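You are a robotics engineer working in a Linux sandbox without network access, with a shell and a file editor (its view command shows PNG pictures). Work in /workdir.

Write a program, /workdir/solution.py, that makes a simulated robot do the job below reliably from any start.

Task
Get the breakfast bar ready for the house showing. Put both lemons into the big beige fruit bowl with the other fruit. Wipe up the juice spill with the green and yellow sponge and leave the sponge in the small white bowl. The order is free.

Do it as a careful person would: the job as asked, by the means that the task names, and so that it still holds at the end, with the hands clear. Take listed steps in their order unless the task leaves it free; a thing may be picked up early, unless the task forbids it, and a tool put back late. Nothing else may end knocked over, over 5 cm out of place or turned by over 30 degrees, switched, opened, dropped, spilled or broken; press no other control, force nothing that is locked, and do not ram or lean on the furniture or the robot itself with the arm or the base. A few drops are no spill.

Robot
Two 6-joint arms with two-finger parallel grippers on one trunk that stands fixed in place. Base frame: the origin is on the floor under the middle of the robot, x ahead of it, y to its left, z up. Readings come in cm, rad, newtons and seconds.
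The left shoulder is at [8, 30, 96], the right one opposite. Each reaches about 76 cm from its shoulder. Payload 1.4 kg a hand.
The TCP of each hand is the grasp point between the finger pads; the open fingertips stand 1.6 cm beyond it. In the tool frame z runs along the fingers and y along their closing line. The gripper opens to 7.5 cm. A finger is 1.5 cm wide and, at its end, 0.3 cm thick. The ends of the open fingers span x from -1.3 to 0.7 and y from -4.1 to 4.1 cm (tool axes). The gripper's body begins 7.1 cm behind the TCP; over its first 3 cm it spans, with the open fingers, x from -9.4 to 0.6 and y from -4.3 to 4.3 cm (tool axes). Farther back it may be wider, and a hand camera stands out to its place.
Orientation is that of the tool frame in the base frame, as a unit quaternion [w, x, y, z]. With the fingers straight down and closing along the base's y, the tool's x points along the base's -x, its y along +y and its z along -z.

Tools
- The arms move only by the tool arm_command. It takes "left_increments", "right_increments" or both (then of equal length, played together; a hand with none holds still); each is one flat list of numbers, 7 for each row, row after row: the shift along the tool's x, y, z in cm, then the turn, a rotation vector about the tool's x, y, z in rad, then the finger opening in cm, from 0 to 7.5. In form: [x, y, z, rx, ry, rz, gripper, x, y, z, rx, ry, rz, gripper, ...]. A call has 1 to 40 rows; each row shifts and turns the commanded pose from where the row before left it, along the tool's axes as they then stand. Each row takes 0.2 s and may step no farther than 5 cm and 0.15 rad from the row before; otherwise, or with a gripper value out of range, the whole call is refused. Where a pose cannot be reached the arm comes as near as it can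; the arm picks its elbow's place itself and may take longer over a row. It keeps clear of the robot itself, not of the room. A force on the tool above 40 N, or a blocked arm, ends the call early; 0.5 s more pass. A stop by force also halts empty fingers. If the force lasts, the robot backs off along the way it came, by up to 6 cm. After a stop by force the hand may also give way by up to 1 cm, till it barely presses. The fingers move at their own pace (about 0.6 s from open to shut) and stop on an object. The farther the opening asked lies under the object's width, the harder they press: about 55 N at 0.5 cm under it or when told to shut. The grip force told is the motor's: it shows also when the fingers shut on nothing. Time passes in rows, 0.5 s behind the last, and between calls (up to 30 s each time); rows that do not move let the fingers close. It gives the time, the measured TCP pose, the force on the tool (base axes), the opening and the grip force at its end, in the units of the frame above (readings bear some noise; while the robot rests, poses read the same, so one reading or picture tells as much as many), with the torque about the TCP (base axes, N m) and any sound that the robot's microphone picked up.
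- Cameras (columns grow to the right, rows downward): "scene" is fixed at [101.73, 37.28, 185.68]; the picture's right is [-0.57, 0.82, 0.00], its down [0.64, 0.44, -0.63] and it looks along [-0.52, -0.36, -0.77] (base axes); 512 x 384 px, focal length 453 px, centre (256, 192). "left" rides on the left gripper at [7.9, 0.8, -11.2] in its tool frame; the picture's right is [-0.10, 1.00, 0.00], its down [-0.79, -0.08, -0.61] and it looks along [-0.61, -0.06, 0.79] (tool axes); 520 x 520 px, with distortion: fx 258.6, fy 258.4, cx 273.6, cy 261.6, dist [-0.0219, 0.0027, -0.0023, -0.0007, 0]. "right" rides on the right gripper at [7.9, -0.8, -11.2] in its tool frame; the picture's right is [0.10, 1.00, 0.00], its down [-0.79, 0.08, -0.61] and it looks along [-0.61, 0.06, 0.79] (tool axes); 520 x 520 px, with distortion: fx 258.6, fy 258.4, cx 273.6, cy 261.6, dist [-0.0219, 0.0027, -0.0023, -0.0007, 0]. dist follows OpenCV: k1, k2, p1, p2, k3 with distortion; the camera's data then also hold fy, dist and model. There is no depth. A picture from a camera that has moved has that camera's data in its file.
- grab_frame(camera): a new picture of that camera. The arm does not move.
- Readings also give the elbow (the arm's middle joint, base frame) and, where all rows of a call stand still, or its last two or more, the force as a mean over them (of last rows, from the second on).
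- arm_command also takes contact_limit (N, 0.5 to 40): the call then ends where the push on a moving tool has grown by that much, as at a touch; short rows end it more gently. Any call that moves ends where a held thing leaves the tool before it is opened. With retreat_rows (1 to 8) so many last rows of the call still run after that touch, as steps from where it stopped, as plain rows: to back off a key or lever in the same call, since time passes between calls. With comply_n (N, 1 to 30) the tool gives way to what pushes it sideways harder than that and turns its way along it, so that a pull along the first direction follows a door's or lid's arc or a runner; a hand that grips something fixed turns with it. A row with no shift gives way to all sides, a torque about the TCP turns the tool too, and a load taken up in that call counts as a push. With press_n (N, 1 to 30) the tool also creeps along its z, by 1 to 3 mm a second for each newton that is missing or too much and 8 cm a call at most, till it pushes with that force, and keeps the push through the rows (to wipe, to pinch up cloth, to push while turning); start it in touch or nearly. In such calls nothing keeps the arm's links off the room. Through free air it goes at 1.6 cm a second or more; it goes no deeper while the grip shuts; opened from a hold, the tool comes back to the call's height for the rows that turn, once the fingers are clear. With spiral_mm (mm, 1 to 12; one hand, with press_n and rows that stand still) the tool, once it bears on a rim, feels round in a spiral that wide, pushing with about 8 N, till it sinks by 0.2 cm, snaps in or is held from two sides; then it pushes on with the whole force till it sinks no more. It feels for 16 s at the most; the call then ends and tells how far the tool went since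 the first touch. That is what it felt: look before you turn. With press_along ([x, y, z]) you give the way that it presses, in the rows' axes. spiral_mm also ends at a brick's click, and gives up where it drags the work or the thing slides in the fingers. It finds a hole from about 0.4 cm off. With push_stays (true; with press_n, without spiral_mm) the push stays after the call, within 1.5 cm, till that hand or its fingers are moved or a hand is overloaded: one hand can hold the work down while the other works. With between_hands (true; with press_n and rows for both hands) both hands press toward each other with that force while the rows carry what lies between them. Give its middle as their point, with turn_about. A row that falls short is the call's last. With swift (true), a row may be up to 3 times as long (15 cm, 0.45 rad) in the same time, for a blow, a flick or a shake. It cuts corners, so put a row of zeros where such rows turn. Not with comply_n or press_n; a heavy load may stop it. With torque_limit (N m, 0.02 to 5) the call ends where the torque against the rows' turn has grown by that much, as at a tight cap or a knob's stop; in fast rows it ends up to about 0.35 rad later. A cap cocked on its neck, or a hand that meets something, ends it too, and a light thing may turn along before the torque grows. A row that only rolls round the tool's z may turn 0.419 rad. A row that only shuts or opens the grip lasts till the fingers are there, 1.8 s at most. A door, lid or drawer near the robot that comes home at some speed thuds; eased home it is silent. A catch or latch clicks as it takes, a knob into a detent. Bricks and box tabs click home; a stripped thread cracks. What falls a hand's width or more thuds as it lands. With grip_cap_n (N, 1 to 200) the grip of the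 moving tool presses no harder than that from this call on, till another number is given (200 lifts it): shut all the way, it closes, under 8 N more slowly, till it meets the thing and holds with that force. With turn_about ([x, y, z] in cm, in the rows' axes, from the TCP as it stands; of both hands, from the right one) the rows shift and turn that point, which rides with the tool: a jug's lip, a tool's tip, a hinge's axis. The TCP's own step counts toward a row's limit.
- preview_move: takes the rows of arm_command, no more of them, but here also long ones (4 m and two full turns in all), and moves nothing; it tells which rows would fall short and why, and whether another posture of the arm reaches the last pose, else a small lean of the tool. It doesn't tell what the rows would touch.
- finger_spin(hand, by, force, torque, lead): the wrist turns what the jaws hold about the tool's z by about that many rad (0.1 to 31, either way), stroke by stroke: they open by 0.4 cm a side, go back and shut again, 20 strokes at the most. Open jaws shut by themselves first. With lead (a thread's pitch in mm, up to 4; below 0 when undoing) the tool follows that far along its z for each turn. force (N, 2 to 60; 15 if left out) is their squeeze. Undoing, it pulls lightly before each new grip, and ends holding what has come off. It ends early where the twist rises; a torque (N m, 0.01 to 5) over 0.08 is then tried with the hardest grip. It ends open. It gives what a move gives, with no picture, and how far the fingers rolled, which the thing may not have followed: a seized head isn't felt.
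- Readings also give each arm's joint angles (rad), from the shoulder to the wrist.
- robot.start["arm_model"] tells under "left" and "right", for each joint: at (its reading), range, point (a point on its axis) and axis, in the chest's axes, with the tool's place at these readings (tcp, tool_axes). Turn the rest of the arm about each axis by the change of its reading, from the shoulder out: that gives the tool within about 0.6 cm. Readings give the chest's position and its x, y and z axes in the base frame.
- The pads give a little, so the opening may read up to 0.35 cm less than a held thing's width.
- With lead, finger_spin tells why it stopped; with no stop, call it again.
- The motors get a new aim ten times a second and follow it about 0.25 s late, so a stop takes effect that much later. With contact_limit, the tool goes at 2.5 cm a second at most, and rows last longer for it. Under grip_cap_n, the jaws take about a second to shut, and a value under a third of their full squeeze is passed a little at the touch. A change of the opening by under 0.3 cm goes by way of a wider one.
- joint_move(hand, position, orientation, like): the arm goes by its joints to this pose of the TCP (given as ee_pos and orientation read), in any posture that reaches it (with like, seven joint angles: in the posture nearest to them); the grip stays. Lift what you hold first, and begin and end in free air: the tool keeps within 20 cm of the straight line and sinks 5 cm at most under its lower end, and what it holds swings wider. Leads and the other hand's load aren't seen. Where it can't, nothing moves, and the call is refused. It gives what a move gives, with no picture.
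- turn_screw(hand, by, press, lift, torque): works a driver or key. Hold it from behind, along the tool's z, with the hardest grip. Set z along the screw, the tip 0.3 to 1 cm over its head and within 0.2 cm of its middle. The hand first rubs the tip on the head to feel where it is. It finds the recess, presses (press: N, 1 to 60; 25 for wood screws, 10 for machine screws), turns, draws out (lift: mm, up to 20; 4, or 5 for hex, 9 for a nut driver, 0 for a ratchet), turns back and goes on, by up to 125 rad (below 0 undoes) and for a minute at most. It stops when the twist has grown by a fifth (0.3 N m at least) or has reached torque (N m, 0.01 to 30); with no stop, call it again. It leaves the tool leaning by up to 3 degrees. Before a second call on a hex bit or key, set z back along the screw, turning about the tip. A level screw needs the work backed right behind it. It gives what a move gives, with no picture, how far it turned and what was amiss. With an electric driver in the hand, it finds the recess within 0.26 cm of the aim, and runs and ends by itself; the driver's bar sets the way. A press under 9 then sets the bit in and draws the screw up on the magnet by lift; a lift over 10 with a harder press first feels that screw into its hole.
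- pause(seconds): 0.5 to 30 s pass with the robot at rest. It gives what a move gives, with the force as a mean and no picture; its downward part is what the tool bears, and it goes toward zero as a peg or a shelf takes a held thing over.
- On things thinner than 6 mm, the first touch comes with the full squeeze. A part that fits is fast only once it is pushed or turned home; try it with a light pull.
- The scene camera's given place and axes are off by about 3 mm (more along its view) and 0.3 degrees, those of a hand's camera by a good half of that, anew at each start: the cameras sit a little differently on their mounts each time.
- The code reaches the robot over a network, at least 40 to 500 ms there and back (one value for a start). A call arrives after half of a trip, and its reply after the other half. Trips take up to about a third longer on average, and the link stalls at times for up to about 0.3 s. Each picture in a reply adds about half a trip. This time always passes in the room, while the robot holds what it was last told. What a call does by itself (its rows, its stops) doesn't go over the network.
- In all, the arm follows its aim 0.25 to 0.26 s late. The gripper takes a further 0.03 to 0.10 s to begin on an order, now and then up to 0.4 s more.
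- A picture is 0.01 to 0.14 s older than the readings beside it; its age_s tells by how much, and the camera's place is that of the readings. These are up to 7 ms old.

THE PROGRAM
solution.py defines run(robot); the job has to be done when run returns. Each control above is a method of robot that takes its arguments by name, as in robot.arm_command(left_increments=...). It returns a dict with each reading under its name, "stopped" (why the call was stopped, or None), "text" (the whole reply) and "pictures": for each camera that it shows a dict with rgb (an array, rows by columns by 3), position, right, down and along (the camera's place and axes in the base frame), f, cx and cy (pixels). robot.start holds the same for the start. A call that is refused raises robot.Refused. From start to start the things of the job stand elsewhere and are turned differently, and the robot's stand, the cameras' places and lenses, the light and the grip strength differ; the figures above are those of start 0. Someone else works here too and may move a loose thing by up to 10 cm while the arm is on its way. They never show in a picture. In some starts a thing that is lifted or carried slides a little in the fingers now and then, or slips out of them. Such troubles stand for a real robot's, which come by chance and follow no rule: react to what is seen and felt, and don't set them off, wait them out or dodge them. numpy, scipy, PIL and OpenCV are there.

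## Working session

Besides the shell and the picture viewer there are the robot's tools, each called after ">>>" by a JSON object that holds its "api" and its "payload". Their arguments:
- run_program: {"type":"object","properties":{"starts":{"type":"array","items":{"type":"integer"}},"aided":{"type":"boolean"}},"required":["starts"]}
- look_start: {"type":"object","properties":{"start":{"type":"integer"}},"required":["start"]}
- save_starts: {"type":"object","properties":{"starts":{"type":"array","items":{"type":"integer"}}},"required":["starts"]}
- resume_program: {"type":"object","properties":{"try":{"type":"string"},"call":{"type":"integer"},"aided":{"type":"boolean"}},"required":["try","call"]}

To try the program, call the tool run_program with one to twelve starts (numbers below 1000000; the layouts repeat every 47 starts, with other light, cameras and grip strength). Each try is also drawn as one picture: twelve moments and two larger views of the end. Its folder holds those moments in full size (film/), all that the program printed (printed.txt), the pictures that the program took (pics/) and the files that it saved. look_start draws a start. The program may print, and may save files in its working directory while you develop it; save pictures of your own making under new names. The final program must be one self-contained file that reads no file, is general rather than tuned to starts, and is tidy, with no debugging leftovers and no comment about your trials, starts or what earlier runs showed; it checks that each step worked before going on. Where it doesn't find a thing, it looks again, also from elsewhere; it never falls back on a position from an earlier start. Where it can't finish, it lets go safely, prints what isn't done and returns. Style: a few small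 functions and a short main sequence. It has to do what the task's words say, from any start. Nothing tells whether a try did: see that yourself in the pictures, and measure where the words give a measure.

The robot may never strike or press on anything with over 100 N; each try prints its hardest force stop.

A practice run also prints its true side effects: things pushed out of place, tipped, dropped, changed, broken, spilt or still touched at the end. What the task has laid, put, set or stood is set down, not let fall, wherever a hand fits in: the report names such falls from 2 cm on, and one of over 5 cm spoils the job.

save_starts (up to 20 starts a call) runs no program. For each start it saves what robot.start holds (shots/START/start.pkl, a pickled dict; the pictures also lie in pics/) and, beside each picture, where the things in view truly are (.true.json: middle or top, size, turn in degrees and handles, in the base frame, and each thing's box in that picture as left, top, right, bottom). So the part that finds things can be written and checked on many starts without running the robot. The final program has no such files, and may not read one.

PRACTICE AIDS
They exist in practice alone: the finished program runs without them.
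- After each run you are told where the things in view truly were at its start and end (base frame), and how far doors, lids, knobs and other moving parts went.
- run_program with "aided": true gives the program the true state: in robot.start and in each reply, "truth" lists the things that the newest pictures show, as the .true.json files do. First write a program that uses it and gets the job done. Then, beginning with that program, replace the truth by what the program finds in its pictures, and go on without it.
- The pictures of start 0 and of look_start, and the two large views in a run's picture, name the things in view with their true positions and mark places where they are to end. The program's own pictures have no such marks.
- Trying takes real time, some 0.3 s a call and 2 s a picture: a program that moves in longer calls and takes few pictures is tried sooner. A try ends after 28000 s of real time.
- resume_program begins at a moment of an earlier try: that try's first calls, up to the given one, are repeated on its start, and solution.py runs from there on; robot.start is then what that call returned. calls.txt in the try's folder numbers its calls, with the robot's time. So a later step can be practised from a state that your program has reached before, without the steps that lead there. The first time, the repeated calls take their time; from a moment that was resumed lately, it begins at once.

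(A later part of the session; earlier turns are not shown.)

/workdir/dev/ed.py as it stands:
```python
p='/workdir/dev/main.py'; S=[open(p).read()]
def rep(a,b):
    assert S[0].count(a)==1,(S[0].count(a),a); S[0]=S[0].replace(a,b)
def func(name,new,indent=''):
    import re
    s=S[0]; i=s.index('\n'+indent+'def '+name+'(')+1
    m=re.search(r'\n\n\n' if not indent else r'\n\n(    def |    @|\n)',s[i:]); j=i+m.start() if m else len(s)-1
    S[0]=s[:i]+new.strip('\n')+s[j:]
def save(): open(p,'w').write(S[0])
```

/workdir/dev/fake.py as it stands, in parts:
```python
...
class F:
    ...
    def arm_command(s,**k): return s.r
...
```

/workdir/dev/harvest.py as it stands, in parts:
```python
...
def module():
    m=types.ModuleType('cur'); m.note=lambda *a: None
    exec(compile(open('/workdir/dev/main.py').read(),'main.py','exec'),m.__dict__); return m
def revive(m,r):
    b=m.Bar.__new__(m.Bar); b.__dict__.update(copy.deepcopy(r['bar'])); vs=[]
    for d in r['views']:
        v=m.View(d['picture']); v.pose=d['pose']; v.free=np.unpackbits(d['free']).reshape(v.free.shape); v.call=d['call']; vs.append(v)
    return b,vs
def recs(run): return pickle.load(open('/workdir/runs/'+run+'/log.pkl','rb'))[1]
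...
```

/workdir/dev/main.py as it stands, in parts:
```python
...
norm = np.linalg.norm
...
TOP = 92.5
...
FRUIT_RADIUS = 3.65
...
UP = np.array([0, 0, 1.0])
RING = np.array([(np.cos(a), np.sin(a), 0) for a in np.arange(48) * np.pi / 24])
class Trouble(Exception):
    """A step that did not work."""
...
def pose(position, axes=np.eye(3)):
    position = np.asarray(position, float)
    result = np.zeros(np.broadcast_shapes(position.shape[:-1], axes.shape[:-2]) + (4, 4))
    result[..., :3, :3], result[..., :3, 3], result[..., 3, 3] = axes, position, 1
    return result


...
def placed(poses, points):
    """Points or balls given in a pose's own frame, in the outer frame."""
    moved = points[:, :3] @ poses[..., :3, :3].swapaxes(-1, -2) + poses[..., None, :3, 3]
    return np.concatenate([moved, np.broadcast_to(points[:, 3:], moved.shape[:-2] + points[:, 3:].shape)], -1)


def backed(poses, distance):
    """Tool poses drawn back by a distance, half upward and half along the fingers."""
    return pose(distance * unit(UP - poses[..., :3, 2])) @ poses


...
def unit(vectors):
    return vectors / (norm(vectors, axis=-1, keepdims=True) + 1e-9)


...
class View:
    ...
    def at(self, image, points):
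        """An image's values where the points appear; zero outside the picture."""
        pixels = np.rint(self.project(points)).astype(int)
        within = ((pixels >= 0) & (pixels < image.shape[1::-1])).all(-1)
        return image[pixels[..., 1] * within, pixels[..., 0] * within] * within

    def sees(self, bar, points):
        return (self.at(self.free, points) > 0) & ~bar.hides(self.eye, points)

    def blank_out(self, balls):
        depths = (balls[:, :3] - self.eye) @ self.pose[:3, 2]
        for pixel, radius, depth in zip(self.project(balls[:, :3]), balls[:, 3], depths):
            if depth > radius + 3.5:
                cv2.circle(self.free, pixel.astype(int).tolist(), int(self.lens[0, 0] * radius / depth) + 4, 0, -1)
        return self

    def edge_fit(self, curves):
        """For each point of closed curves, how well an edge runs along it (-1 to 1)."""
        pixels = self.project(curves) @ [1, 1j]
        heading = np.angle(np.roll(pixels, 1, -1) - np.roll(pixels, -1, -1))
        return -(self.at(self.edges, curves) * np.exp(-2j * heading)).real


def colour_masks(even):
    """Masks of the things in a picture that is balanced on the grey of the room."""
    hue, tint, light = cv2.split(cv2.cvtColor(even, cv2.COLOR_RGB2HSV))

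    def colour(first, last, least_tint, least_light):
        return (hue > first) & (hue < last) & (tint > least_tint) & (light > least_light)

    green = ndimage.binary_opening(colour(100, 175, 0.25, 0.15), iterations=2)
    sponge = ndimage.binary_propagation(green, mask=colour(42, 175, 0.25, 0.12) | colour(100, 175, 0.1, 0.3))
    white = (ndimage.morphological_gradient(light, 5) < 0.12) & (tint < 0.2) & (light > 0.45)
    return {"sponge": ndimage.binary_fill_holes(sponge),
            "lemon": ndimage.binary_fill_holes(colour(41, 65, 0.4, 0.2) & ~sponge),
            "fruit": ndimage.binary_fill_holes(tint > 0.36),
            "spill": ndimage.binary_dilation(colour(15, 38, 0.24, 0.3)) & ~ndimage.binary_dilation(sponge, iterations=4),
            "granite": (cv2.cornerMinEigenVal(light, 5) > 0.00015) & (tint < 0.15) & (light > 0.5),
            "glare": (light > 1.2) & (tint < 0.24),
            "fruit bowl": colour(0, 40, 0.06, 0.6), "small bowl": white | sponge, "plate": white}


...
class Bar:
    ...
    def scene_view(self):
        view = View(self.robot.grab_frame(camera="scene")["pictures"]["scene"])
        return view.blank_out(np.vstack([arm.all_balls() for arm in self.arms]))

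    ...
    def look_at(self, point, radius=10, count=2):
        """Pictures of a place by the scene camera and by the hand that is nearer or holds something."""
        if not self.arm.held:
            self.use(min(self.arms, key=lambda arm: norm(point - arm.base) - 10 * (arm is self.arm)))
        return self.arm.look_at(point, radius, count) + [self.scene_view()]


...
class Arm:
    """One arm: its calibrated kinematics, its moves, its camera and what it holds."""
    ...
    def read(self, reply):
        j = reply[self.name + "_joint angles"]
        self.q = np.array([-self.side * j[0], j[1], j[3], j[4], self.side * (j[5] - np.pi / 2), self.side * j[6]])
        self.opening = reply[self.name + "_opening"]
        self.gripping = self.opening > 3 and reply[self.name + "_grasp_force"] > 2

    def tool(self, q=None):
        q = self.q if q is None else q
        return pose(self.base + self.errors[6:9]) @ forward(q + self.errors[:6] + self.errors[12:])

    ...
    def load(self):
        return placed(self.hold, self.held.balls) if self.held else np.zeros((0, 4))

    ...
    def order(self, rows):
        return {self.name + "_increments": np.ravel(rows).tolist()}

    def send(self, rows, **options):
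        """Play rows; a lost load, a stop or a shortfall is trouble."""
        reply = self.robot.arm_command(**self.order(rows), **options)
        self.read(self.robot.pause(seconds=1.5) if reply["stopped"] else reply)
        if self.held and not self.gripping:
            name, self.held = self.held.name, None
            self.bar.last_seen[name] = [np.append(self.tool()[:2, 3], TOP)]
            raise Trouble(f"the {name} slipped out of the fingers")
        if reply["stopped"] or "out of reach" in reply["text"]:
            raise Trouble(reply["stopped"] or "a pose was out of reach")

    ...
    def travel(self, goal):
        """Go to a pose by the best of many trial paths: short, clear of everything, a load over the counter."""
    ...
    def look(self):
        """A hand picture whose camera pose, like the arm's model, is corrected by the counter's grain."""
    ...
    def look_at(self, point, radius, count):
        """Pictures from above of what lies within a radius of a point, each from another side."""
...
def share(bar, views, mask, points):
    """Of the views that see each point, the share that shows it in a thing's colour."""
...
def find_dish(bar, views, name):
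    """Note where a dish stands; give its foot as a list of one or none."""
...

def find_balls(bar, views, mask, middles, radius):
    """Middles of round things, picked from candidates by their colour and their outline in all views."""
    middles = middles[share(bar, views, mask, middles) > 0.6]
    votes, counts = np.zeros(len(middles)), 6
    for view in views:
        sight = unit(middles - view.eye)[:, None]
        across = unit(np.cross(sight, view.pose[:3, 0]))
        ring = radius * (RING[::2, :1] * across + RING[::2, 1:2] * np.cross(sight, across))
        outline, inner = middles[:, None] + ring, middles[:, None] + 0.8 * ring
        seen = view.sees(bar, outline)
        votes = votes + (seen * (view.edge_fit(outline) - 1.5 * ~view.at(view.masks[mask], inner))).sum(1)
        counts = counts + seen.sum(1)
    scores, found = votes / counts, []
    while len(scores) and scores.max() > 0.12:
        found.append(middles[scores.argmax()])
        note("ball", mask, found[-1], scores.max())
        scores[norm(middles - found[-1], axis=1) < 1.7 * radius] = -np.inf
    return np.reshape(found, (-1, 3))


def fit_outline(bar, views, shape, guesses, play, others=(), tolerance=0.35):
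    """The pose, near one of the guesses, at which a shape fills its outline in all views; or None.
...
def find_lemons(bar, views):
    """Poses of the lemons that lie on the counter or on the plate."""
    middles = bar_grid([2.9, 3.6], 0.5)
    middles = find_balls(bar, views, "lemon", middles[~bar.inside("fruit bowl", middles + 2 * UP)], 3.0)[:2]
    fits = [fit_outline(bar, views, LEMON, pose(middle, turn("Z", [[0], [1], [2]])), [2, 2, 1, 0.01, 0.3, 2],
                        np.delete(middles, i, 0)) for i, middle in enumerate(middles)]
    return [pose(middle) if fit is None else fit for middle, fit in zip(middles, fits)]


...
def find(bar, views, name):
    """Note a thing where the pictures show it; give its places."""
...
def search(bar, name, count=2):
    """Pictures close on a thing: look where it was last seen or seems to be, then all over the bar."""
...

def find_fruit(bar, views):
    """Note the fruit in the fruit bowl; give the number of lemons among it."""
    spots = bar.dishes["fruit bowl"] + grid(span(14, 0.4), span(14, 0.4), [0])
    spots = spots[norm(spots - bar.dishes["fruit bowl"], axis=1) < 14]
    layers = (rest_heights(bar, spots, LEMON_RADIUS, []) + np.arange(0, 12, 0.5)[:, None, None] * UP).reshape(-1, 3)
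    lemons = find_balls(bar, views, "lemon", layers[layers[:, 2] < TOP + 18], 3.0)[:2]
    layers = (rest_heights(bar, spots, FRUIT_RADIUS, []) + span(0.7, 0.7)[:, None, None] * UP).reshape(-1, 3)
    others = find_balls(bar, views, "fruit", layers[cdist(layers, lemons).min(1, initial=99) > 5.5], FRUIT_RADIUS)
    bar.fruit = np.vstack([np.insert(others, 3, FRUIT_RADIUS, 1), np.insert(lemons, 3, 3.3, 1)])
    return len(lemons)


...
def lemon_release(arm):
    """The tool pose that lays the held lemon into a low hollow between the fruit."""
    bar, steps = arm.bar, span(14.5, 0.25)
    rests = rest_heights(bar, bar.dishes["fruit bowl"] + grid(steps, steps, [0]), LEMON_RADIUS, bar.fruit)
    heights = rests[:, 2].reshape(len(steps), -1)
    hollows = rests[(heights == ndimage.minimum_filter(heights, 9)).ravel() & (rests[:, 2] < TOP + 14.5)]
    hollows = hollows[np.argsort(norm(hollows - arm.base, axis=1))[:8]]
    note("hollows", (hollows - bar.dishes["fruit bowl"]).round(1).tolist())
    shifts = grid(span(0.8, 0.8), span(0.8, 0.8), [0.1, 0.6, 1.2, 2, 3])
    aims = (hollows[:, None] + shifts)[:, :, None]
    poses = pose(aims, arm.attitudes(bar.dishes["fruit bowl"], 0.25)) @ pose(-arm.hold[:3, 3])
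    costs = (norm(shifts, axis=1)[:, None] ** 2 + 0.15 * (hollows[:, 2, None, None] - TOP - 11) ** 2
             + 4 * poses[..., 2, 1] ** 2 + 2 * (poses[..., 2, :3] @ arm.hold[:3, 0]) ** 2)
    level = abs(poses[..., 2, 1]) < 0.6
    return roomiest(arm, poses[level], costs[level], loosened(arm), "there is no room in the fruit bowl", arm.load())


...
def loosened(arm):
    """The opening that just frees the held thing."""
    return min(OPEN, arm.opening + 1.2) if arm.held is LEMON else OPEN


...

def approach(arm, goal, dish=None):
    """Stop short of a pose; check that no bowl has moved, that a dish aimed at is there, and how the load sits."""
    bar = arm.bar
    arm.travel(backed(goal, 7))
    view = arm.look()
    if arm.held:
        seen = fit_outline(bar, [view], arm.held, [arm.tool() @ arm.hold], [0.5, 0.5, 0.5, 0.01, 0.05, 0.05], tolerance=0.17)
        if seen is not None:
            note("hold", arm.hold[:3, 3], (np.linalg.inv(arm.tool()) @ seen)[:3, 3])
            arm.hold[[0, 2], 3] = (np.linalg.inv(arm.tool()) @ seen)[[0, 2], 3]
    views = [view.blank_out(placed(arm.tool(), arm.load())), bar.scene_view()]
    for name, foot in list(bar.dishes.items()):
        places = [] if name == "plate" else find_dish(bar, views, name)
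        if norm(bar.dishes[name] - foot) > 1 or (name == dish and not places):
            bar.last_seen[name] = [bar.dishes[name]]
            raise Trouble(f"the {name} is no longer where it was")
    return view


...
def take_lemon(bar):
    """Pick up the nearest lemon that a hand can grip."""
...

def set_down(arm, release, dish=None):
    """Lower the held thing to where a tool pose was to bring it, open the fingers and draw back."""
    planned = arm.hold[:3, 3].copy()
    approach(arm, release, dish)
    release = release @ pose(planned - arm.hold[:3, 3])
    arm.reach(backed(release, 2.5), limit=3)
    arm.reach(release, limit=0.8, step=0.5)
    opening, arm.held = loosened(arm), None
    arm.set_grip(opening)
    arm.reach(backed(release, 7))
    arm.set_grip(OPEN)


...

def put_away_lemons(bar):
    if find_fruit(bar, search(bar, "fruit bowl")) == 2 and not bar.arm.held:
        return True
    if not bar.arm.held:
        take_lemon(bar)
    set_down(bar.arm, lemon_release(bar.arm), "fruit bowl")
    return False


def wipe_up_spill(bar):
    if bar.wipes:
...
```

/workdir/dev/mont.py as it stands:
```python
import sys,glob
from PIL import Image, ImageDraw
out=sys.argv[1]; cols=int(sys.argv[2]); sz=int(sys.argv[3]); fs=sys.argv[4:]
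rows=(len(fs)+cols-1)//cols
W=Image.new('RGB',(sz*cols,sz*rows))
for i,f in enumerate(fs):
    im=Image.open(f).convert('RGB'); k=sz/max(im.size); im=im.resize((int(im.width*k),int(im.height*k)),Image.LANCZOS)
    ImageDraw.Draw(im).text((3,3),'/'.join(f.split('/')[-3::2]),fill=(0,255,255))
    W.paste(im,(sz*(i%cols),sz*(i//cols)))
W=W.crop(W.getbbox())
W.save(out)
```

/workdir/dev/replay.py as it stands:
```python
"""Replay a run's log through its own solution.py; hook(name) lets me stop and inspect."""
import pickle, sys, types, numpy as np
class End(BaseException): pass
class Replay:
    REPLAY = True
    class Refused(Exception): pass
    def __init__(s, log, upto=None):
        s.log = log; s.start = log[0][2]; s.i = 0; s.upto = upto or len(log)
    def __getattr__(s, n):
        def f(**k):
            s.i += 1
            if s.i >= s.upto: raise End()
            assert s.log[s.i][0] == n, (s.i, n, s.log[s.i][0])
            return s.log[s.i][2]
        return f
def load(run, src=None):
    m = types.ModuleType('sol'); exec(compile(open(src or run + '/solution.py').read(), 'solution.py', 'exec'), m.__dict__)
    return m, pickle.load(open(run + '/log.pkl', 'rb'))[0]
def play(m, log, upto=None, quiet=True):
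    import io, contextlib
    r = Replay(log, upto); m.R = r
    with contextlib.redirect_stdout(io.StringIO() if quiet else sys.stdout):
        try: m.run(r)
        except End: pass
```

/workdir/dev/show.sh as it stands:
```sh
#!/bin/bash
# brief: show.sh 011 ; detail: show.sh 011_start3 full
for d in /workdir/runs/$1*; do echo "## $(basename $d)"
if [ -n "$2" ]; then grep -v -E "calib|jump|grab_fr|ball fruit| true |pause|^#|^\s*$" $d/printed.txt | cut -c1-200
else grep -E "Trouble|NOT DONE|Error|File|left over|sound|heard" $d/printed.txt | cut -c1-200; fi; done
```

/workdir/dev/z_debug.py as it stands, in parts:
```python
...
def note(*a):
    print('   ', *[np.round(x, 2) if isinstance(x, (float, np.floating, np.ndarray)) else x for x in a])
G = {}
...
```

```bash
cd /workdir; python - <<'E'
import sys; sys.path.insert(0,'dev')
from ed import *
func('find_balls','''
def find_balls(bar, views, mask, middles, radius, least_score):
    """Middles of round things, picked from candidates by their colour and their outline in all views."""
    middles = middles[share(bar, views, mask, middles) > 0.6]
    votes, counts = np.zeros(len(middles)), 6
    for view in views:
        sight = unit(middles - view.eye)[:, None]
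        across = unit(np.cross(sight, view.pose[:3, 0]))
        ring = radius * (RING[::2, :1] * across + RING[::2, 1:2] * np.cross(sight, across))
        outline, inner = middles[:, None] + ring, middles[:, None] + 0.8 * ring
        seen = view.sees(bar, outline)
        votes = votes + (seen * (view.edge_fit(outline) - 1.5 * ~view.at(view.masks[mask], inner))).sum(1)
        counts = counts + seen.sum(1)
    scores, found = votes / counts, []
    eyes = np.array([[view.eye] for view in views])
    unclaimed = np.array([view.sees(bar, middles) & view.at(view.masks[mask], middles) for view in views])
    while scores.max(initial=-np.inf) > least_score:
        found.append(middles[scores.argmax()])
        note("ball", mask, found[-1], scores.max())
        unclaimed &= norm(np.cross(unit(middles - eyes), found[-1] - eyes), axis=-1) > 3.8
        scores[(norm(middles - found[-1], axis=1) < 1.7 * radius) | ~unclaimed.any(0)] = -np.inf
    return np.reshape(found, (-1, 3))
''')
rep("middles + 2 * UP)], 3.0)[:2]","middles + 2 * UP)], 3.0, 0.1)[:2]")
rep("TOP + 18], 3.0)[:2]","TOP + 18], 3.0, -0.1)[:2]")
rep("> 5.5], FRUIT_RADIUS)","> 5.5], FRUIT_RADIUS, 0.12)")
rep("np.arange(0, 12, 0.5)[:, None, None]","np.arange(-0.5, 12, 0.5)[:, None, None]")
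rep("colour(41, 65, 0.4, 0.2)","colour(39, 65, 0.4, 0.2)")
rep("minimum_filter(heights, 9)","minimum_filter(heights, 17)")
save()
E
cat > /tmp/f.py <<'E'
import sys; sys.path.insert(0,'/workdir/dev')
from harvest import *
import glob,os
m=module()
src=open('/workdir/dev/main.py').read().replace("3.0, -0.1)[:2]","3.0, -1)[:2]").replace("3.0, 0.1)[:2]","3.0, -1)[:0]")
exec(src,m.__dict__)
N=[]; m.note=lambda *a: N.append(a) if a[1]=='lemon' else 0
fn=sys.argv[1]
for d in sorted(glob.glob('/workdir/runs/01[134]*')):
    run=os.path.basename(d); out=[]
    for r in [r for r in recs(run) if r['fn']==fn][:(4 if fn=='find_fruit' else 14)]:
        b,vs=revive(m,r); N.clear()
        getattr(m,fn)(b,vs)
        out.append([round(float(a[3]),2) for a in N[:3]])
    print(run[4:],*out,flush=True)
E
timeout 500 python /tmp/f.py find_fruit > /tmp/a.txt & timeout 500 python /tmp/f.py find_lemons > /tmp/b.txt; wait; paste /tmp/a.txt /tmp/b.txt | tr -d ' '
```

```text
start11[-0.8][][0.49,-0.76][0.55,0.39,0.03]	start11[0.57,0.54][0.65,0.6][0.65,0.61][0.61]
start13[-0.85][0.64,-0.46,-0.91][0.35,-0.85][0.6,0.58]	start13[0.56,0.55][0.59,0.54][0.57]
start3[-0.84][0.52,-0.78,-0.96][0.42,0.35,-0.49]	start3[0.72,0.62][0.71,0.58,-0.58][0.57]
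start7[][0.5][0.5,-0.96][0.48,0.42]	start7[0.5,0.5][0.66,0.57][0.6][0.61]
start48[-0.74][0.59,-0.73][0.57,0.41,-0.68]	start48[0.6,0.5][0.61,0.49][0.49]
start49[][0.59][0.58,0.47]	start49[0.59,0.41][0.6,0.6][0.62]
start51[-0.99,-1.0][0.58,-0.71,-0.94][0.54,0.52,-0.89]	start51[0.55,0.52][0.63,0.59][0.6,-0.61,-0.9]
start53[-0.92][0.56][0.55,0.55]	start53[0.72,0.57][0.7,0.65][0.61]
start54[][0.49,-0.77][0.5,0.34,0.01]	start54[0.58,0.45][0.57,0.53][0.55]
start61[][0.58][0.56,0.48]	start61[0.55,0.48][0.6,0.57][0.57]
start55[-0.95][0.66][0.64,0.56]	start55[0.61,0.58][0.6,0.6][0.61]
start56[-0.91][0.37,-0.61,-0.84][0.4,0.36,-0.6]	start56[0.58,0.5][0.61,0.57,-1.0][0.57,-0.99]
start57[][0.29,-0.49,-0.8][0.47,0.38,-0.55]	start57[0.62,0.59][0.59,0.59][0.59]
start59[-0.88,-0.93,-0.98][0.35,-0.05,-0.89][0.58,0.39,-0.05]	start59[0.6,0.52][0.6,0.55][0.58]
start63[-0.84,-0.92][0.61,-0.66,-0.9][0.58,0.55,-0.26]	start63[0.61,0.56][0.62,0.58][0.63]
start64[-0.96,-0.97][0.6,-0.63,-0.89][0.52,0.48,-0.37]	start64[0.55,0.52][0.62,0.54][0.59]
start65[-0.95,-0.97][0.16][0.52,0.09][0.55,0.15,-0.91]	start65[0.59,0.52][0.65,0.48][0.61][][][][][][][][][][][]
start66[-0.99][0.49,-0.97][0.41,0.37,-0.94]	start66[0.61,0.6][0.71,0.58][0.65]
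start94[-0.86][0.6,-0.88,-0.94][0.5,0.49,-0.7]	start94[0.57,0.47][0.59,0.58,-0.91][0.61,-0.81]
start97[-0.89,-0.95][0.51,-0.63,-0.64][0.55,0.34,-0.62]	start97[0.65,0.56][0.66,0.59][0.56]
```

```bash
cd /workdir; python - <<'E'
import sys; sys.path.insert(0,'dev')
from ed import *
rep("3.0, -0.1)[:2]","3.0, 0.0)[:2]")
rep("self.bar.last_seen[name] = [np.append(self.tool()[:2, 3], TOP)]","self.bar.last_seen[name].insert(0, np.append(self.tool()[:2, 3], TOP))")
func('put_away_lemons','''
def put_away_lemons(bar):
    count = find_fruit(bar, search(bar, "fruit bowl"))
    if not bar.arm.held:
        if count == 2 and not any(find(bar, bar.look_at(place), "lemon") for place in bar.last_seen["lemon"]):
            return True
        take_lemon(bar)
    set_down(bar.arm, lemon_release(bar.arm), "fruit bowl")
    return False
''')
func('approach','''
def check_bowls(bar, views, needed=None):
    """Trouble if a bowl has been moved, or if the needed one is not to be seen."""
    for name, foot in list(bar.dishes.items()):
        places = [] if name == "plate" else find_dish(bar, views, name)
        if norm(bar.dishes[name] - foot) > 1.3 or (name == needed and not places):
            bar.last_seen[name] = [bar.dishes[name]]
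            raise Trouble(f"the {name} is no longer where it was")


def approach(arm, goal, bowl=None):
    """Stop short of a pose, and check from there how the load sits and where the bowls stand."""
    arm.travel(backed(goal, 7))
    view = arm.look()
    if arm.held:
        seen = fit_outline(arm.bar, [view], arm.held, [arm.tool() @ arm.hold], [0.5, 0.5, 0.5, 0.01, 0.05, 0.05], tolerance=0.17)
        if seen is not None:
            note("hold", arm.hold[:3, 3], (np.linalg.inv(arm.tool()) @ seen)[:3, 3])
            arm.hold[[0, 2], 3] = (np.linalg.inv(arm.tool()) @ seen)[[0, 2], 3]
    check_bowls(arm.bar, [view.blank_out(placed(arm.tool(), arm.load())), arm.bar.scene_view()], bowl)
    return view
''')
rep("def set_down(arm, release, dish=None):","def set_down(arm, release, bowl=None):")
rep("approach(arm, release, dish)","approach(arm, release, bowl)")
rep('''    opening, arm.held = loosened(arm), None
''','''    check_bowls(arm.bar, [arm.bar.scene_view()])
    opening, arm.held = loosened(arm), None
''')
save()
E
cat > dev/y_fault.py <<'E'


# ---- fault injection: (thing, calling function, nth such call, share of rows before the drop)
import inspect
SETS = [
 [('lemon','take',1,0.8), ('sponge','approach',1,0.6)],
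 [('lemon','approach',1,0.3), ('sponge','wipe',3,0.5)],
 [('lemon','approach',2,0.5), ('sponge','look_at',2,0.7)],
 [('lemon','approach',1,0.7), ('sponge','look_at',3,0.8)],
 [('lemon','approach',2,0.9), ('sponge','approach',2,0.8)],
 [('lemon','approach',2,0.2), ('sponge','look_at',4,0.6)],
]
_send = Arm.send
def send(self, rows, **k):
    if 'faults' not in G:
        i = int(np.sum(self.robot.start['pictures']['scene']['rgb'])) % len(SETS)
        G['faults'] = [list(f) for f in SETS[i]]; print('FAULTS', SETS[i])
    if self.held:
        caller = [f.function for f in inspect.stack() if f.function in ('take','approach','wipe','look_at','set_down')]
        for f in G['faults']:
            if caller and f[0] == self.held.name and f[1] == caller[0]:
                f[2] -= 1
                if f[2] == 0:
                    rows = [list(r) for r in rows][:36]; i = int(f[3] * len(rows)); g = rows[0][6]
                    rows += [[0] * 6 + [g] for _ in range(max(0, i + 4 - len(rows)))]
                    for r in rows[i:i + 3]: r[6] = 7.5
                    print('FAULT now', f[:2], self.tool()[:3, 3])
                    self.robot.arm_command(**self.order(rows)); self.robot.pause(seconds=1.0)
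                    rows = [[0] * 6 + [g]]
    return _send(self, rows, **k)
Arm.send = send
E
cat dev/main.py dev/z_debug.py dev/y_fault.py > solution.py; sed -i 's/"Trouble|NOT/"FAULT|Trouble|NOT/' dev/show.sh
```

```text
(no output)
```

>>> {"api": "run_program", "payload": {"starts": [95,96,99,101,103,106], "aided": true}}

```text
start 95: the program ran to its end; ended at 576 s after 231 calls; force stops 0; side effects: none; picture: runs/015_start95/film.png
truly, at the start (base frame, cm): lemon middle [55.2, 33.7, 96.2], turned 63.0 degrees; fruit bowl middle [67.0, 1.0, 100.5], turned 90.0 degrees; lemon middle [64.5, 31.8, 95.8], turned 140.0 degrees; sponge middle [55.9, -25.3, 94.1]; cereal bowl middle [57.1, -43.1, 95.9], turned 53.0 degrees; side plate middle [61.0, 31.0, 93.5], turned 90.0 degrees; orange middle [59.2, -5.5, 101.8], turned 22.0 degrees; orange middle [62.8, 10.1, 101.6], turned -53.0 degrees; apple middle [59.3, 3.7, 100.0], turned -152.0 degrees; orange middle [65.9, 5.4, 97.7], turned 90.0 degrees; orange middle [63.5, -1.5, 97.5], turned 132.0 degrees
truly, at the end (base frame, cm): lemon middle [56.4, 7.9, 104.5], turned 86.0 degrees; fruit bowl middle [67.0, 1.0, 100.5], turned 90.0 degrees; lemon middle [55.1, -0.3, 102.9], turned 133.0 degrees; sponge middle [57.4, -43.2, 96.6]; cereal bowl middle [57.1, -43.1, 95.9], turned 53.0 degrees; side plate middle [61.0, 31.1, 93.5], turned 90.0 degrees; orange middle [63.1, 10.2, 101.6], turned -49.0 degrees; orange middle [59.3, -5.6, 101.8], turned 21.0 degrees; apple middle [59.5, 3.8, 99.9], turned -154.0 degrees

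start 96: the program ran to its end; ended at 4375 s after 1374 calls; force stops 0; side effects: lemon on the floor; picture: runs/015_start96/film.png
truly, at the start (base frame, cm): lemon middle [55.2, 38.7, 96.2], turned 63.0 degrees; fruit bowl middle [67.0, 6.0, 100.5], turned 90.0 degrees; lemon middle [64.5, 36.8, 95.8], turned 140.0 degrees; sponge middle [46.5, -19.4, 94.1]; cereal bowl middle [48.4, -38.2, 95.9], turned 13.0 degrees; side plate middle [61.0, 36.0, 93.5], turned 90.0 degrees; orange middle [59.2, -0.5, 101.8], turned 22.0 degrees
truly, at the end (base frame, cm): fruit bowl middle [67.0, 6.0, 100.5], turned 90.0 degrees; lemon middle [56.6, 13.2, 104.1], turned 74.0 degrees; sponge middle [47.0, -40.7, 98.0]; cereal bowl middle [48.4, -38.2, 95.9], turned 13.0 degrees; side plate middle [61.0, 36.0, 93.5], turned 90.0 degrees; orange middle [62.9, 15.1, 101.6], turned -52.0 degrees; apple middle [59.4, 8.8, 100.0], turned -153.0 degrees

start 99: the program ran to its end; ended at 523 s after 222 calls; force stops 0; side effects: none; picture: runs/015_start99/film.png
truly, at the start (base frame, cm): lemon middle [45.2, 43.7, 96.2], turned 63.0 degrees; fruit bowl middle [57.0, 11.0, 100.5], turned 90.0 degrees; lemon middle [54.5, 41.8, 95.8], turned 140.0 degrees; sponge middle [43.0, -13.0, 94.1]; cereal bowl middle [45.9, -40.7, 95.9], turned -175.0 degrees; side plate middle [51.0, 41.0, 93.5], turned 90.0 degrees; orange middle [52.8, 20.1, 101.6], turned -53.0 degrees; apple middle [49.3, 13.7, 100.0], turned -152.0 degrees; orange middle [55.9, 15.4, 97.7], turned 90.0 degrees
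truly, at the end (base frame, cm): lemon middle [46.6, 18.7, 104.1], turned -68.0 degrees; fruit bowl middle [57.0, 11.0, 100.5], turned 90.0 degrees; lemon middle [45.2, 9.9, 103.0], turned 88.0 degrees; sponge middle [46.0, -40.6, 96.5]; cereal bowl middle [45.9, -40.7, 95.9], turned -175.0 degrees; side plate middle [51.0, 41.0, 93.5], turned 90.0 degrees; orange middle [53.1, 20.3, 101.6], turned -49.0 degrees; apple middle [49.6, 13.8, 99.9], turned -153.0 degrees; orange middle [56.0, 15.4, 97.7], turned 89.0 degrees; orange middle [49.3, 4.4, 101.7], turned 21.0 degrees; orange middle [53.5, 8.4, 97.5], turned 131.0 degrees; apple middle [63.0, 16.3, 99.4], turned -49.0 degrees; orange middle [60.9, 9.4, 97.6], turned 167.0 degrees; apple middle [58.0, 3.0, 99.6], turned -100.0 degrees

start 101: the program ran to its end; ended at 446 s after 189 calls; force stops 0; side effects: lemon was let fall 2 cm into its place; picture: runs/015_start101/film.png
truly, at the start (base frame, cm): lemon middle [55.2, 38.7, 96.2], turned 63.0 degrees; fruit bowl middle [67.0, 6.0, 100.5], turned 90.0 degrees; lemon middle [64.5, 36.8, 95.8], turned 140.0 degrees; sponge middle [53.7, -19.4, 94.1]; cereal bowl middle [53.5, -34.0, 95.9], turned 97.0 degrees; side plate middle [61.0, 36.0, 93.5], turned 90.0 degrees; orange middle [59.2, -0.5, 101.8], turned 22.0 degrees
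truly, at the end (base frame, cm): lemon middle [56.4, 13.1, 104.3], turned 60.0 degrees; fruit bowl middle [67.0, 6.0, 100.5], turned 90.0 degrees; lemon middle [55.1, 4.8, 103.0], turned 48.0 degrees; sponge middle [53.2, -33.7, 96.6]; cereal bowl middle [53.5, -34.0, 95.9], turned 97.0 degrees; side plate middle [61.0, 36.0, 93.5], turned 90.0 degrees; orange middle [63.0, 15.2, 101.6], turned -51.0 degrees; apple middle [59.4, 8.8, 100.0], turned -153.0 degrees

start 103: the program ran to its end; ended at 792 s after 319 calls; force stops 0; side effects: lemon was dropped, not set down; lemon was let fall 9 cm into its place; picture: runs/015_start103/film.png
truly, at the start (base frame, cm): lemon middle [50.2, 33.7, 96.2], turned 63.0 degrees; fruit bowl middle [62.0, 1.0, 100.5], turned 90.0 degrees; lemon middle [59.5, 31.8, 95.8], turned 140.0 degrees; sponge middle [48.9, -25.3, 94.1]; cereal bowl middle [47.9, -48.3, 95.9], turned 119.0 degrees; side plate middle [56.0, 31.0, 93.5], turned 90.0 degrees; orange middle [54.2, -5.5, 101.8], turned 22.0 degrees; orange middle [58.5, -1.5, 97.5], turned 132.0 degrees; apple middle [62.9, -6.9, 99.6], turned -100.0 degrees; apple middle [54.3, 3.7, 100.0], turned -152.0 degrees; orange middle [60.9, 5.4, 97.7], turned 90.0 degrees; orange middle [65.8, -0.6, 97.6], turned 167.0 degrees
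truly, at the end (base frame, cm): lemon middle [51.6, 8.5, 104.4], turned 54.0 degrees; fruit bowl middle [62.0, 1.0, 100.5], turned 90.0 degrees; lemon middle [56.3, 13.7, 106.5], turned 97.0 degrees; sponge middle [47.9, -48.4, 96.5]; cereal bowl middle [47.9, -48.3, 95.9], turned 119.0 degrees; side plate middle [56.0, 31.0, 93.5], turned 90.0 degrees; orange middle [58.1, 10.2, 101.6], turned -50.0 degrees; orange middle [54.1, -5.5, 101.8], turned 22.0 degrees; apple middle [54.4, 3.8, 100.0], turned -153.0 degrees

start 106: the program ran to its end; ended at 351 s after 151 calls; force stops 0; side effects: lemon was dropped, not set down; lemon was let fall 9 cm into its place; picture: runs/015_start106/film.png
truly, at the start (base frame, cm): lemon middle [45.2, 43.7, 96.2], turned 63.0 degrees; fruit bowl middle [57.0, 11.0, 100.5], turned 90.0 degrees; lemon middle [54.5, 41.8, 95.8], turned 140.0 degrees; sponge middle [41.0, -13.4, 94.1]; cereal bowl middle [59.0, -33.6, 95.9], turned -47.0 degrees; side plate middle [51.0, 41.0, 93.5], turned 90.0 degrees; orange middle [52.8, 20.1, 101.6], turned -53.0 degrees; apple middle [49.3, 13.7, 100.0], turned -152.0 degrees
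truly, at the end (base frame, cm): lemon middle [46.6, 18.4, 104.1], turned 32.0 degrees; fruit bowl middle [57.0, 11.0, 100.5], turned 90.0 degrees; lemon middle [56.8, 11.4, 102.4], turned 115.0 degrees; sponge middle [57.9, -33.9, 96.8]; cereal bowl middle [59.0, -33.6, 95.9], turned -47.0 degrees; side plate middle [51.0, 41.0, 93.5], turned 90.0 degrees; orange middle [53.1, 20.2, 101.6], turned -50.0 degrees; apple middle [49.4, 13.8, 100.0], turned -154.0 degrees; orange middle [55.9, 15.4, 97.7], turned 90.0 degrees; orange middle [49.2, 4.5, 101.8], turned 22.0 degrees; orange middle [53.5, 8.4, 97.5], turned 132.0 degrees; apple middle [62.9, 16.3, 99.4], turned -50.0 degrees; orange middle [60.8, 9.4, 97.6], turned 166.0 degrees; apple middle [57.9, 3.1, 99.6], turned -100.0 degrees
```

```bash
cd /workdir; dev/show.sh 015 | uniq -c | cut -c5-200; rm runs/015_start96/log.pkl
```

```text
  1 ## 015_start101
  1 FAULTS [('lemon', 'approach', 2, 0.9), ('sponge', 'approach', 2, 0.8)]
  1 FAULT now ['lemon', 'approach'] [ 62.9   34.4  102.24]
  1 #83 l n=17 t=183.3 [57.88, 20.15, 114.67] F[-0.7, 0.7, -1.8] o=0.0 g=31.2  heard: thud
  1 Trouble: the lemon slipped out of the fingers
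  1     left over 0 0 0
  1 FAULT now ['sponge', 'approach'] [ 50.18 -39.88 112.64]
  1 Trouble: the sponge slipped out of the fingers
  1 ## 015_start103
  1 FAULTS [('lemon', 'approach', 2, 0.9), ('sponge', 'approach', 2, 0.8)]
  1 FAULT now ['lemon', 'approach'] [ 57.54  30.46 102.24]
  1 Trouble: the lemon slipped out of the fingers
  1     left over 0 6 0
  1 FAULT now ['sponge', 'approach'] [ 44.52 -47.58 112.3 ]
  1 Trouble: the sponge slipped out of the fingers
  7 Trouble: the small bowl is no longer where it was
  1 ## 015_start106
  1 FAULTS [('lemon', 'approach', 2, 0.9), ('sponge', 'approach', 2, 0.8)]
  1 FAULT now ['lemon', 'approach'] [ 53.01  40.76 102.85]
  1 #78 l n=18 t=176.9 [55.63, 11.29, 109.74] F[3.9, -1.5, 1.8] o=0.0 g=29.8  heard: thud
  1 Trouble: the lemon slipped out of the fingers
  1     left over 0 0 0
  1 FAULT now ['sponge', 'approach'] [ 44.79 -38.31 115.22]
  1 Trouble: the sponge slipped out of the fingers
  1 ## 015_start95
  1 FAULTS [('lemon', 'approach', 2, 0.5), ('sponge', 'look_at', 2, 0.7)]
  1 FAULT now ['lemon', 'approach'] [ 61.08  30.97 102.15]
  1 #84 l n=16 t=208.7 [51.63, -0.56, 113.54] F[0.5, 0.4, -0.8] o=3.52 g=0.1  heard: thud
  1 Trouble: the lemon slipped out of the fingers
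  1 Trouble: stopped in row 4 (right hand): the held thing left the tool; the commanded pose is now the measured one
  1 FAULT now ['sponge', 'look_at'] [ 52.42 -25.53 112.9 ]
  1 #181 r n=11 t=463.6 [51.33, -20.92, 111.18] F[-1.6, -1.7, 0.3] o=5.59 g=0.1  heard: thud
  1 Trouble: the sponge slipped out of the fingers
  1     left over 0 0 0
  1 ## 015_start96
  1 FAULTS [('lemon', 'approach', 1, 0.7), ('sponge', 'look_at', 3, 0.8)]
  1 FAULT now ['lemon', 'approach'] [ 51.97  38.86 101.9 ]
  1 #43 l n=14 t=113.1 [53.25, 13.02, 112.37] F[3.7, -1.5, 2.9] o=3.41 g=0.0  heard: thud, thud, thud
  1 Trouble: the lemon slipped out of the fingers
  8 Trouble: no lemon is to be seen
  1 Trouble: stopped in row 1 (right hand): the held thing left the tool; the commanded pose is now the measured one
  1 Trouble: stopped in row 2 (right hand): the held thing left the tool; the commanded pose is now the measured one
  1 Trouble: stopped in row 3 (right hand): the held thing left the tool; the commanded pose is now the measured one
  1 Trouble: stopped in row 1 (right hand): the held thing left the tool; the commanded pose is now the measured one
  1     left over 0 0 0
  1 FAULT now ['sponge', 'look_at'] [ 57.01 -19.8  107.25]
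  1 Trouble: the sponge slipped out of the fingers
  9 Trouble: no sponge is to be seen
  1 NOT DONE: both lemons in the fruit bowl
  1 NOT DONE: sponge in the small bowl
  1 ## 015_start99
  1 FAULTS [('lemon', 'take', 1, 0.8), ('sponge', 'approach', 1, 0.6)]
  1 FAULT now ['lemon', 'take'] [44.91 43.89 95.88]
  1 Trouble: the lemon slipped out of the fingers
  1 FAULT now ['sponge', 'approach'] [ 40.46 -13.2  101.5 ]
  1 #150 r n=9 t=342.6 [56.8, -21.11, 103.78] F[-11.1, -0.1, -5.2] o=3.99 g=0.0  heard: thud
  1 Trouble: the sponge slipped out of the fingers
  1     left over 0 0 0
```

```bash
cd /workdir; dev/show.sh 015_start103 full | awk '/FAULT now ..sponge/{f=1} f' | grep -v look | cut -c1-170 | head -32; n=$(grep -A8 "sponge slipped" runs/015_start96/printed.txt | grep -m1 grab_frame); echo $n; ls runs/015_start96/pics | wc -l;  ls runs/015_start96/pics | tail -3; ls runs/015_start96/film; ls runs/015_start103/pics | tail -22 | tr '\n' ' '
```

```text
FAULT now ['sponge', 'approach'] [ 44.52 -47.58 112.3 ]
Trouble: the sponge slipped out of the fingers
    ===== put_away_sponge
    dish small bowl [ 48.6 -48.2  92.5] 1.21 3
    fit sponge [ 46.86 -48.43  97.94] [ 0.89  0.45 -0.03] 263 [0.2  0.34 0.69] [ 0.02 -0.21  1.46  0.12  0.01 -0.32]
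    fit sponge [ 46.7  -48.72  97.25] [ 0.76  0.32 -0.57] 236 [0.06 0.09 0.2 ] [-0.22 -0.63  0.77  0.21  0.58 -0.62]
    plan 3.57 3.94 [ 47.12 -48.36  98.01] y [-0.4  0.9 -0.2] z [ 0.26 -0.1  -0.96] gap 0.65
    dish fruit bowl [61.8  1.4 92.5] 0.94 2
    dish small bowl [ 48.6 -48.2  92.5] 1.11 2
    fit sponge [ 46.7  -48.65  97.26] [ 0.76  0.32 -0.57] 174 [0.04 0.06 0.1 ] [0.01 0.06 0.02 0.   0.   0.  ]
    fit sponge [ 46.71 -48.64  97.26] [ 0.76  0.31 -0.57] 169 [0.06 0.08 0.11] [ 0.    0.01  0.01 -0.    0.   -0.01]
    plan 1.0 1.0 [ 48.5  -48.18  97.5 ] y [ 0.12  0.99 -0.01] z [ 0.72 -0.09 -0.68] gap 1.0
    fit sponge [ 45.83 -48.15 101.79] [ 0.99 -0.12 -0.03] 209 [0.13 0.24 0.51] [-0.03 -0.02 -0.44  0.03 -0.    0.  ]
    dish fruit bowl [61.8  1.4 92.5] 0.92 2
    dish small bowl [ 48.2 -48.2  92.5] 0.97 2
    dish fruit bowl [62.   1.4 92.5] 0.92 1
    dish small bowl [53.2 34.2 92.5] 0.64 1
Trouble: the small bowl is no longer where it was
    ===== put_away_sponge
    dish small bowl [ 48.6 -48.2  92.5] 0.94 3
    dish small bowl [ 48.2 -48.   92.5] 1.15 3
    plan 1.0 1.0 [ 48.12 -47.94  97.5 ] y [0.63 0.77 0.01] z [ 0.57 -0.46 -0.68] gap 1.0
    fit sponge [ 45.63 -46.48 102.85] [ 0.76 -0.65 -0.01] 207 [0.1  0.18 0.44] [-0.02 -0.26 -0.26  0.1   0.   -0.02]
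    dish fruit bowl [62.   1.4 92.5] 0.92 2
    dish small bowl [ 48.4 -48.4  92.5] 0.85 2
    dish fruit bowl [62.   1.4 92.5] 0.92 1
    dish small bowl [53.2 34.2 92.5] 0.64 1
Trouble: the small bowl is no longer where it was
    ===== put_away_sponge
    dish small bowl [ 48.4 -48.4  92.5] 0.93 3
    dish small bowl [ 48.4 -48.2  92.5] 1.21 3
    plan 1.0 1.0 [ 48.32 -48.14  97.5 ] y [0.63 0.77 0.01] z [ 0.57 -0.46 -0.68] gap 1.0
#809 grab_frame {'camera': 'right'}
1392
996_left.png
997_scene.json
997_scene.png
00_0s.png
01_2964s.png
02_3370s.png
03_3652s.png
04_3786s.png
05_3923s.png
06_4058s.png
07_4121s.png
08_4188s.png
09_4257s.png
10_4321s.png
11_4375s.png
318_right.json 318_right.png 319_scene.json 319_scene.png 321_right.json 321_right.png 323_right.json 323_right.png 324_scene.json 324_scene.png 326_right.json 326_right.png 327_scene.json 327_scene.png 332_scene.json 332_scene.png 340_right.json 340_right.png 342_right.json 342_right.png 343_scene.json 343_scene.png 
```

```bash
cd /workdir; f=$(ls runs/015_start96/pics/*.png | sort -t/ -k4 -n | awk -F/ '{split($4,a,"_"); if (a[1]+0>=0) print}' ); grep -c grab_frame runs/015_start96/printed.txt; k=$(grep grab_frame runs/015_start96/printed.txt | grep -n "#809" | cut -d: -f1); echo $k; sel=$(echo "$f" | sed -n "$((k+3)),$((k+5))p"); echo $sel; python dev/mont.py /tmp/m.png 3 450 $sel
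```

```text
693
397
runs/015_start96/pics/840_right.png runs/015_start96/pics/842_right.png runs/015_start96/pics/843_scene.png
```

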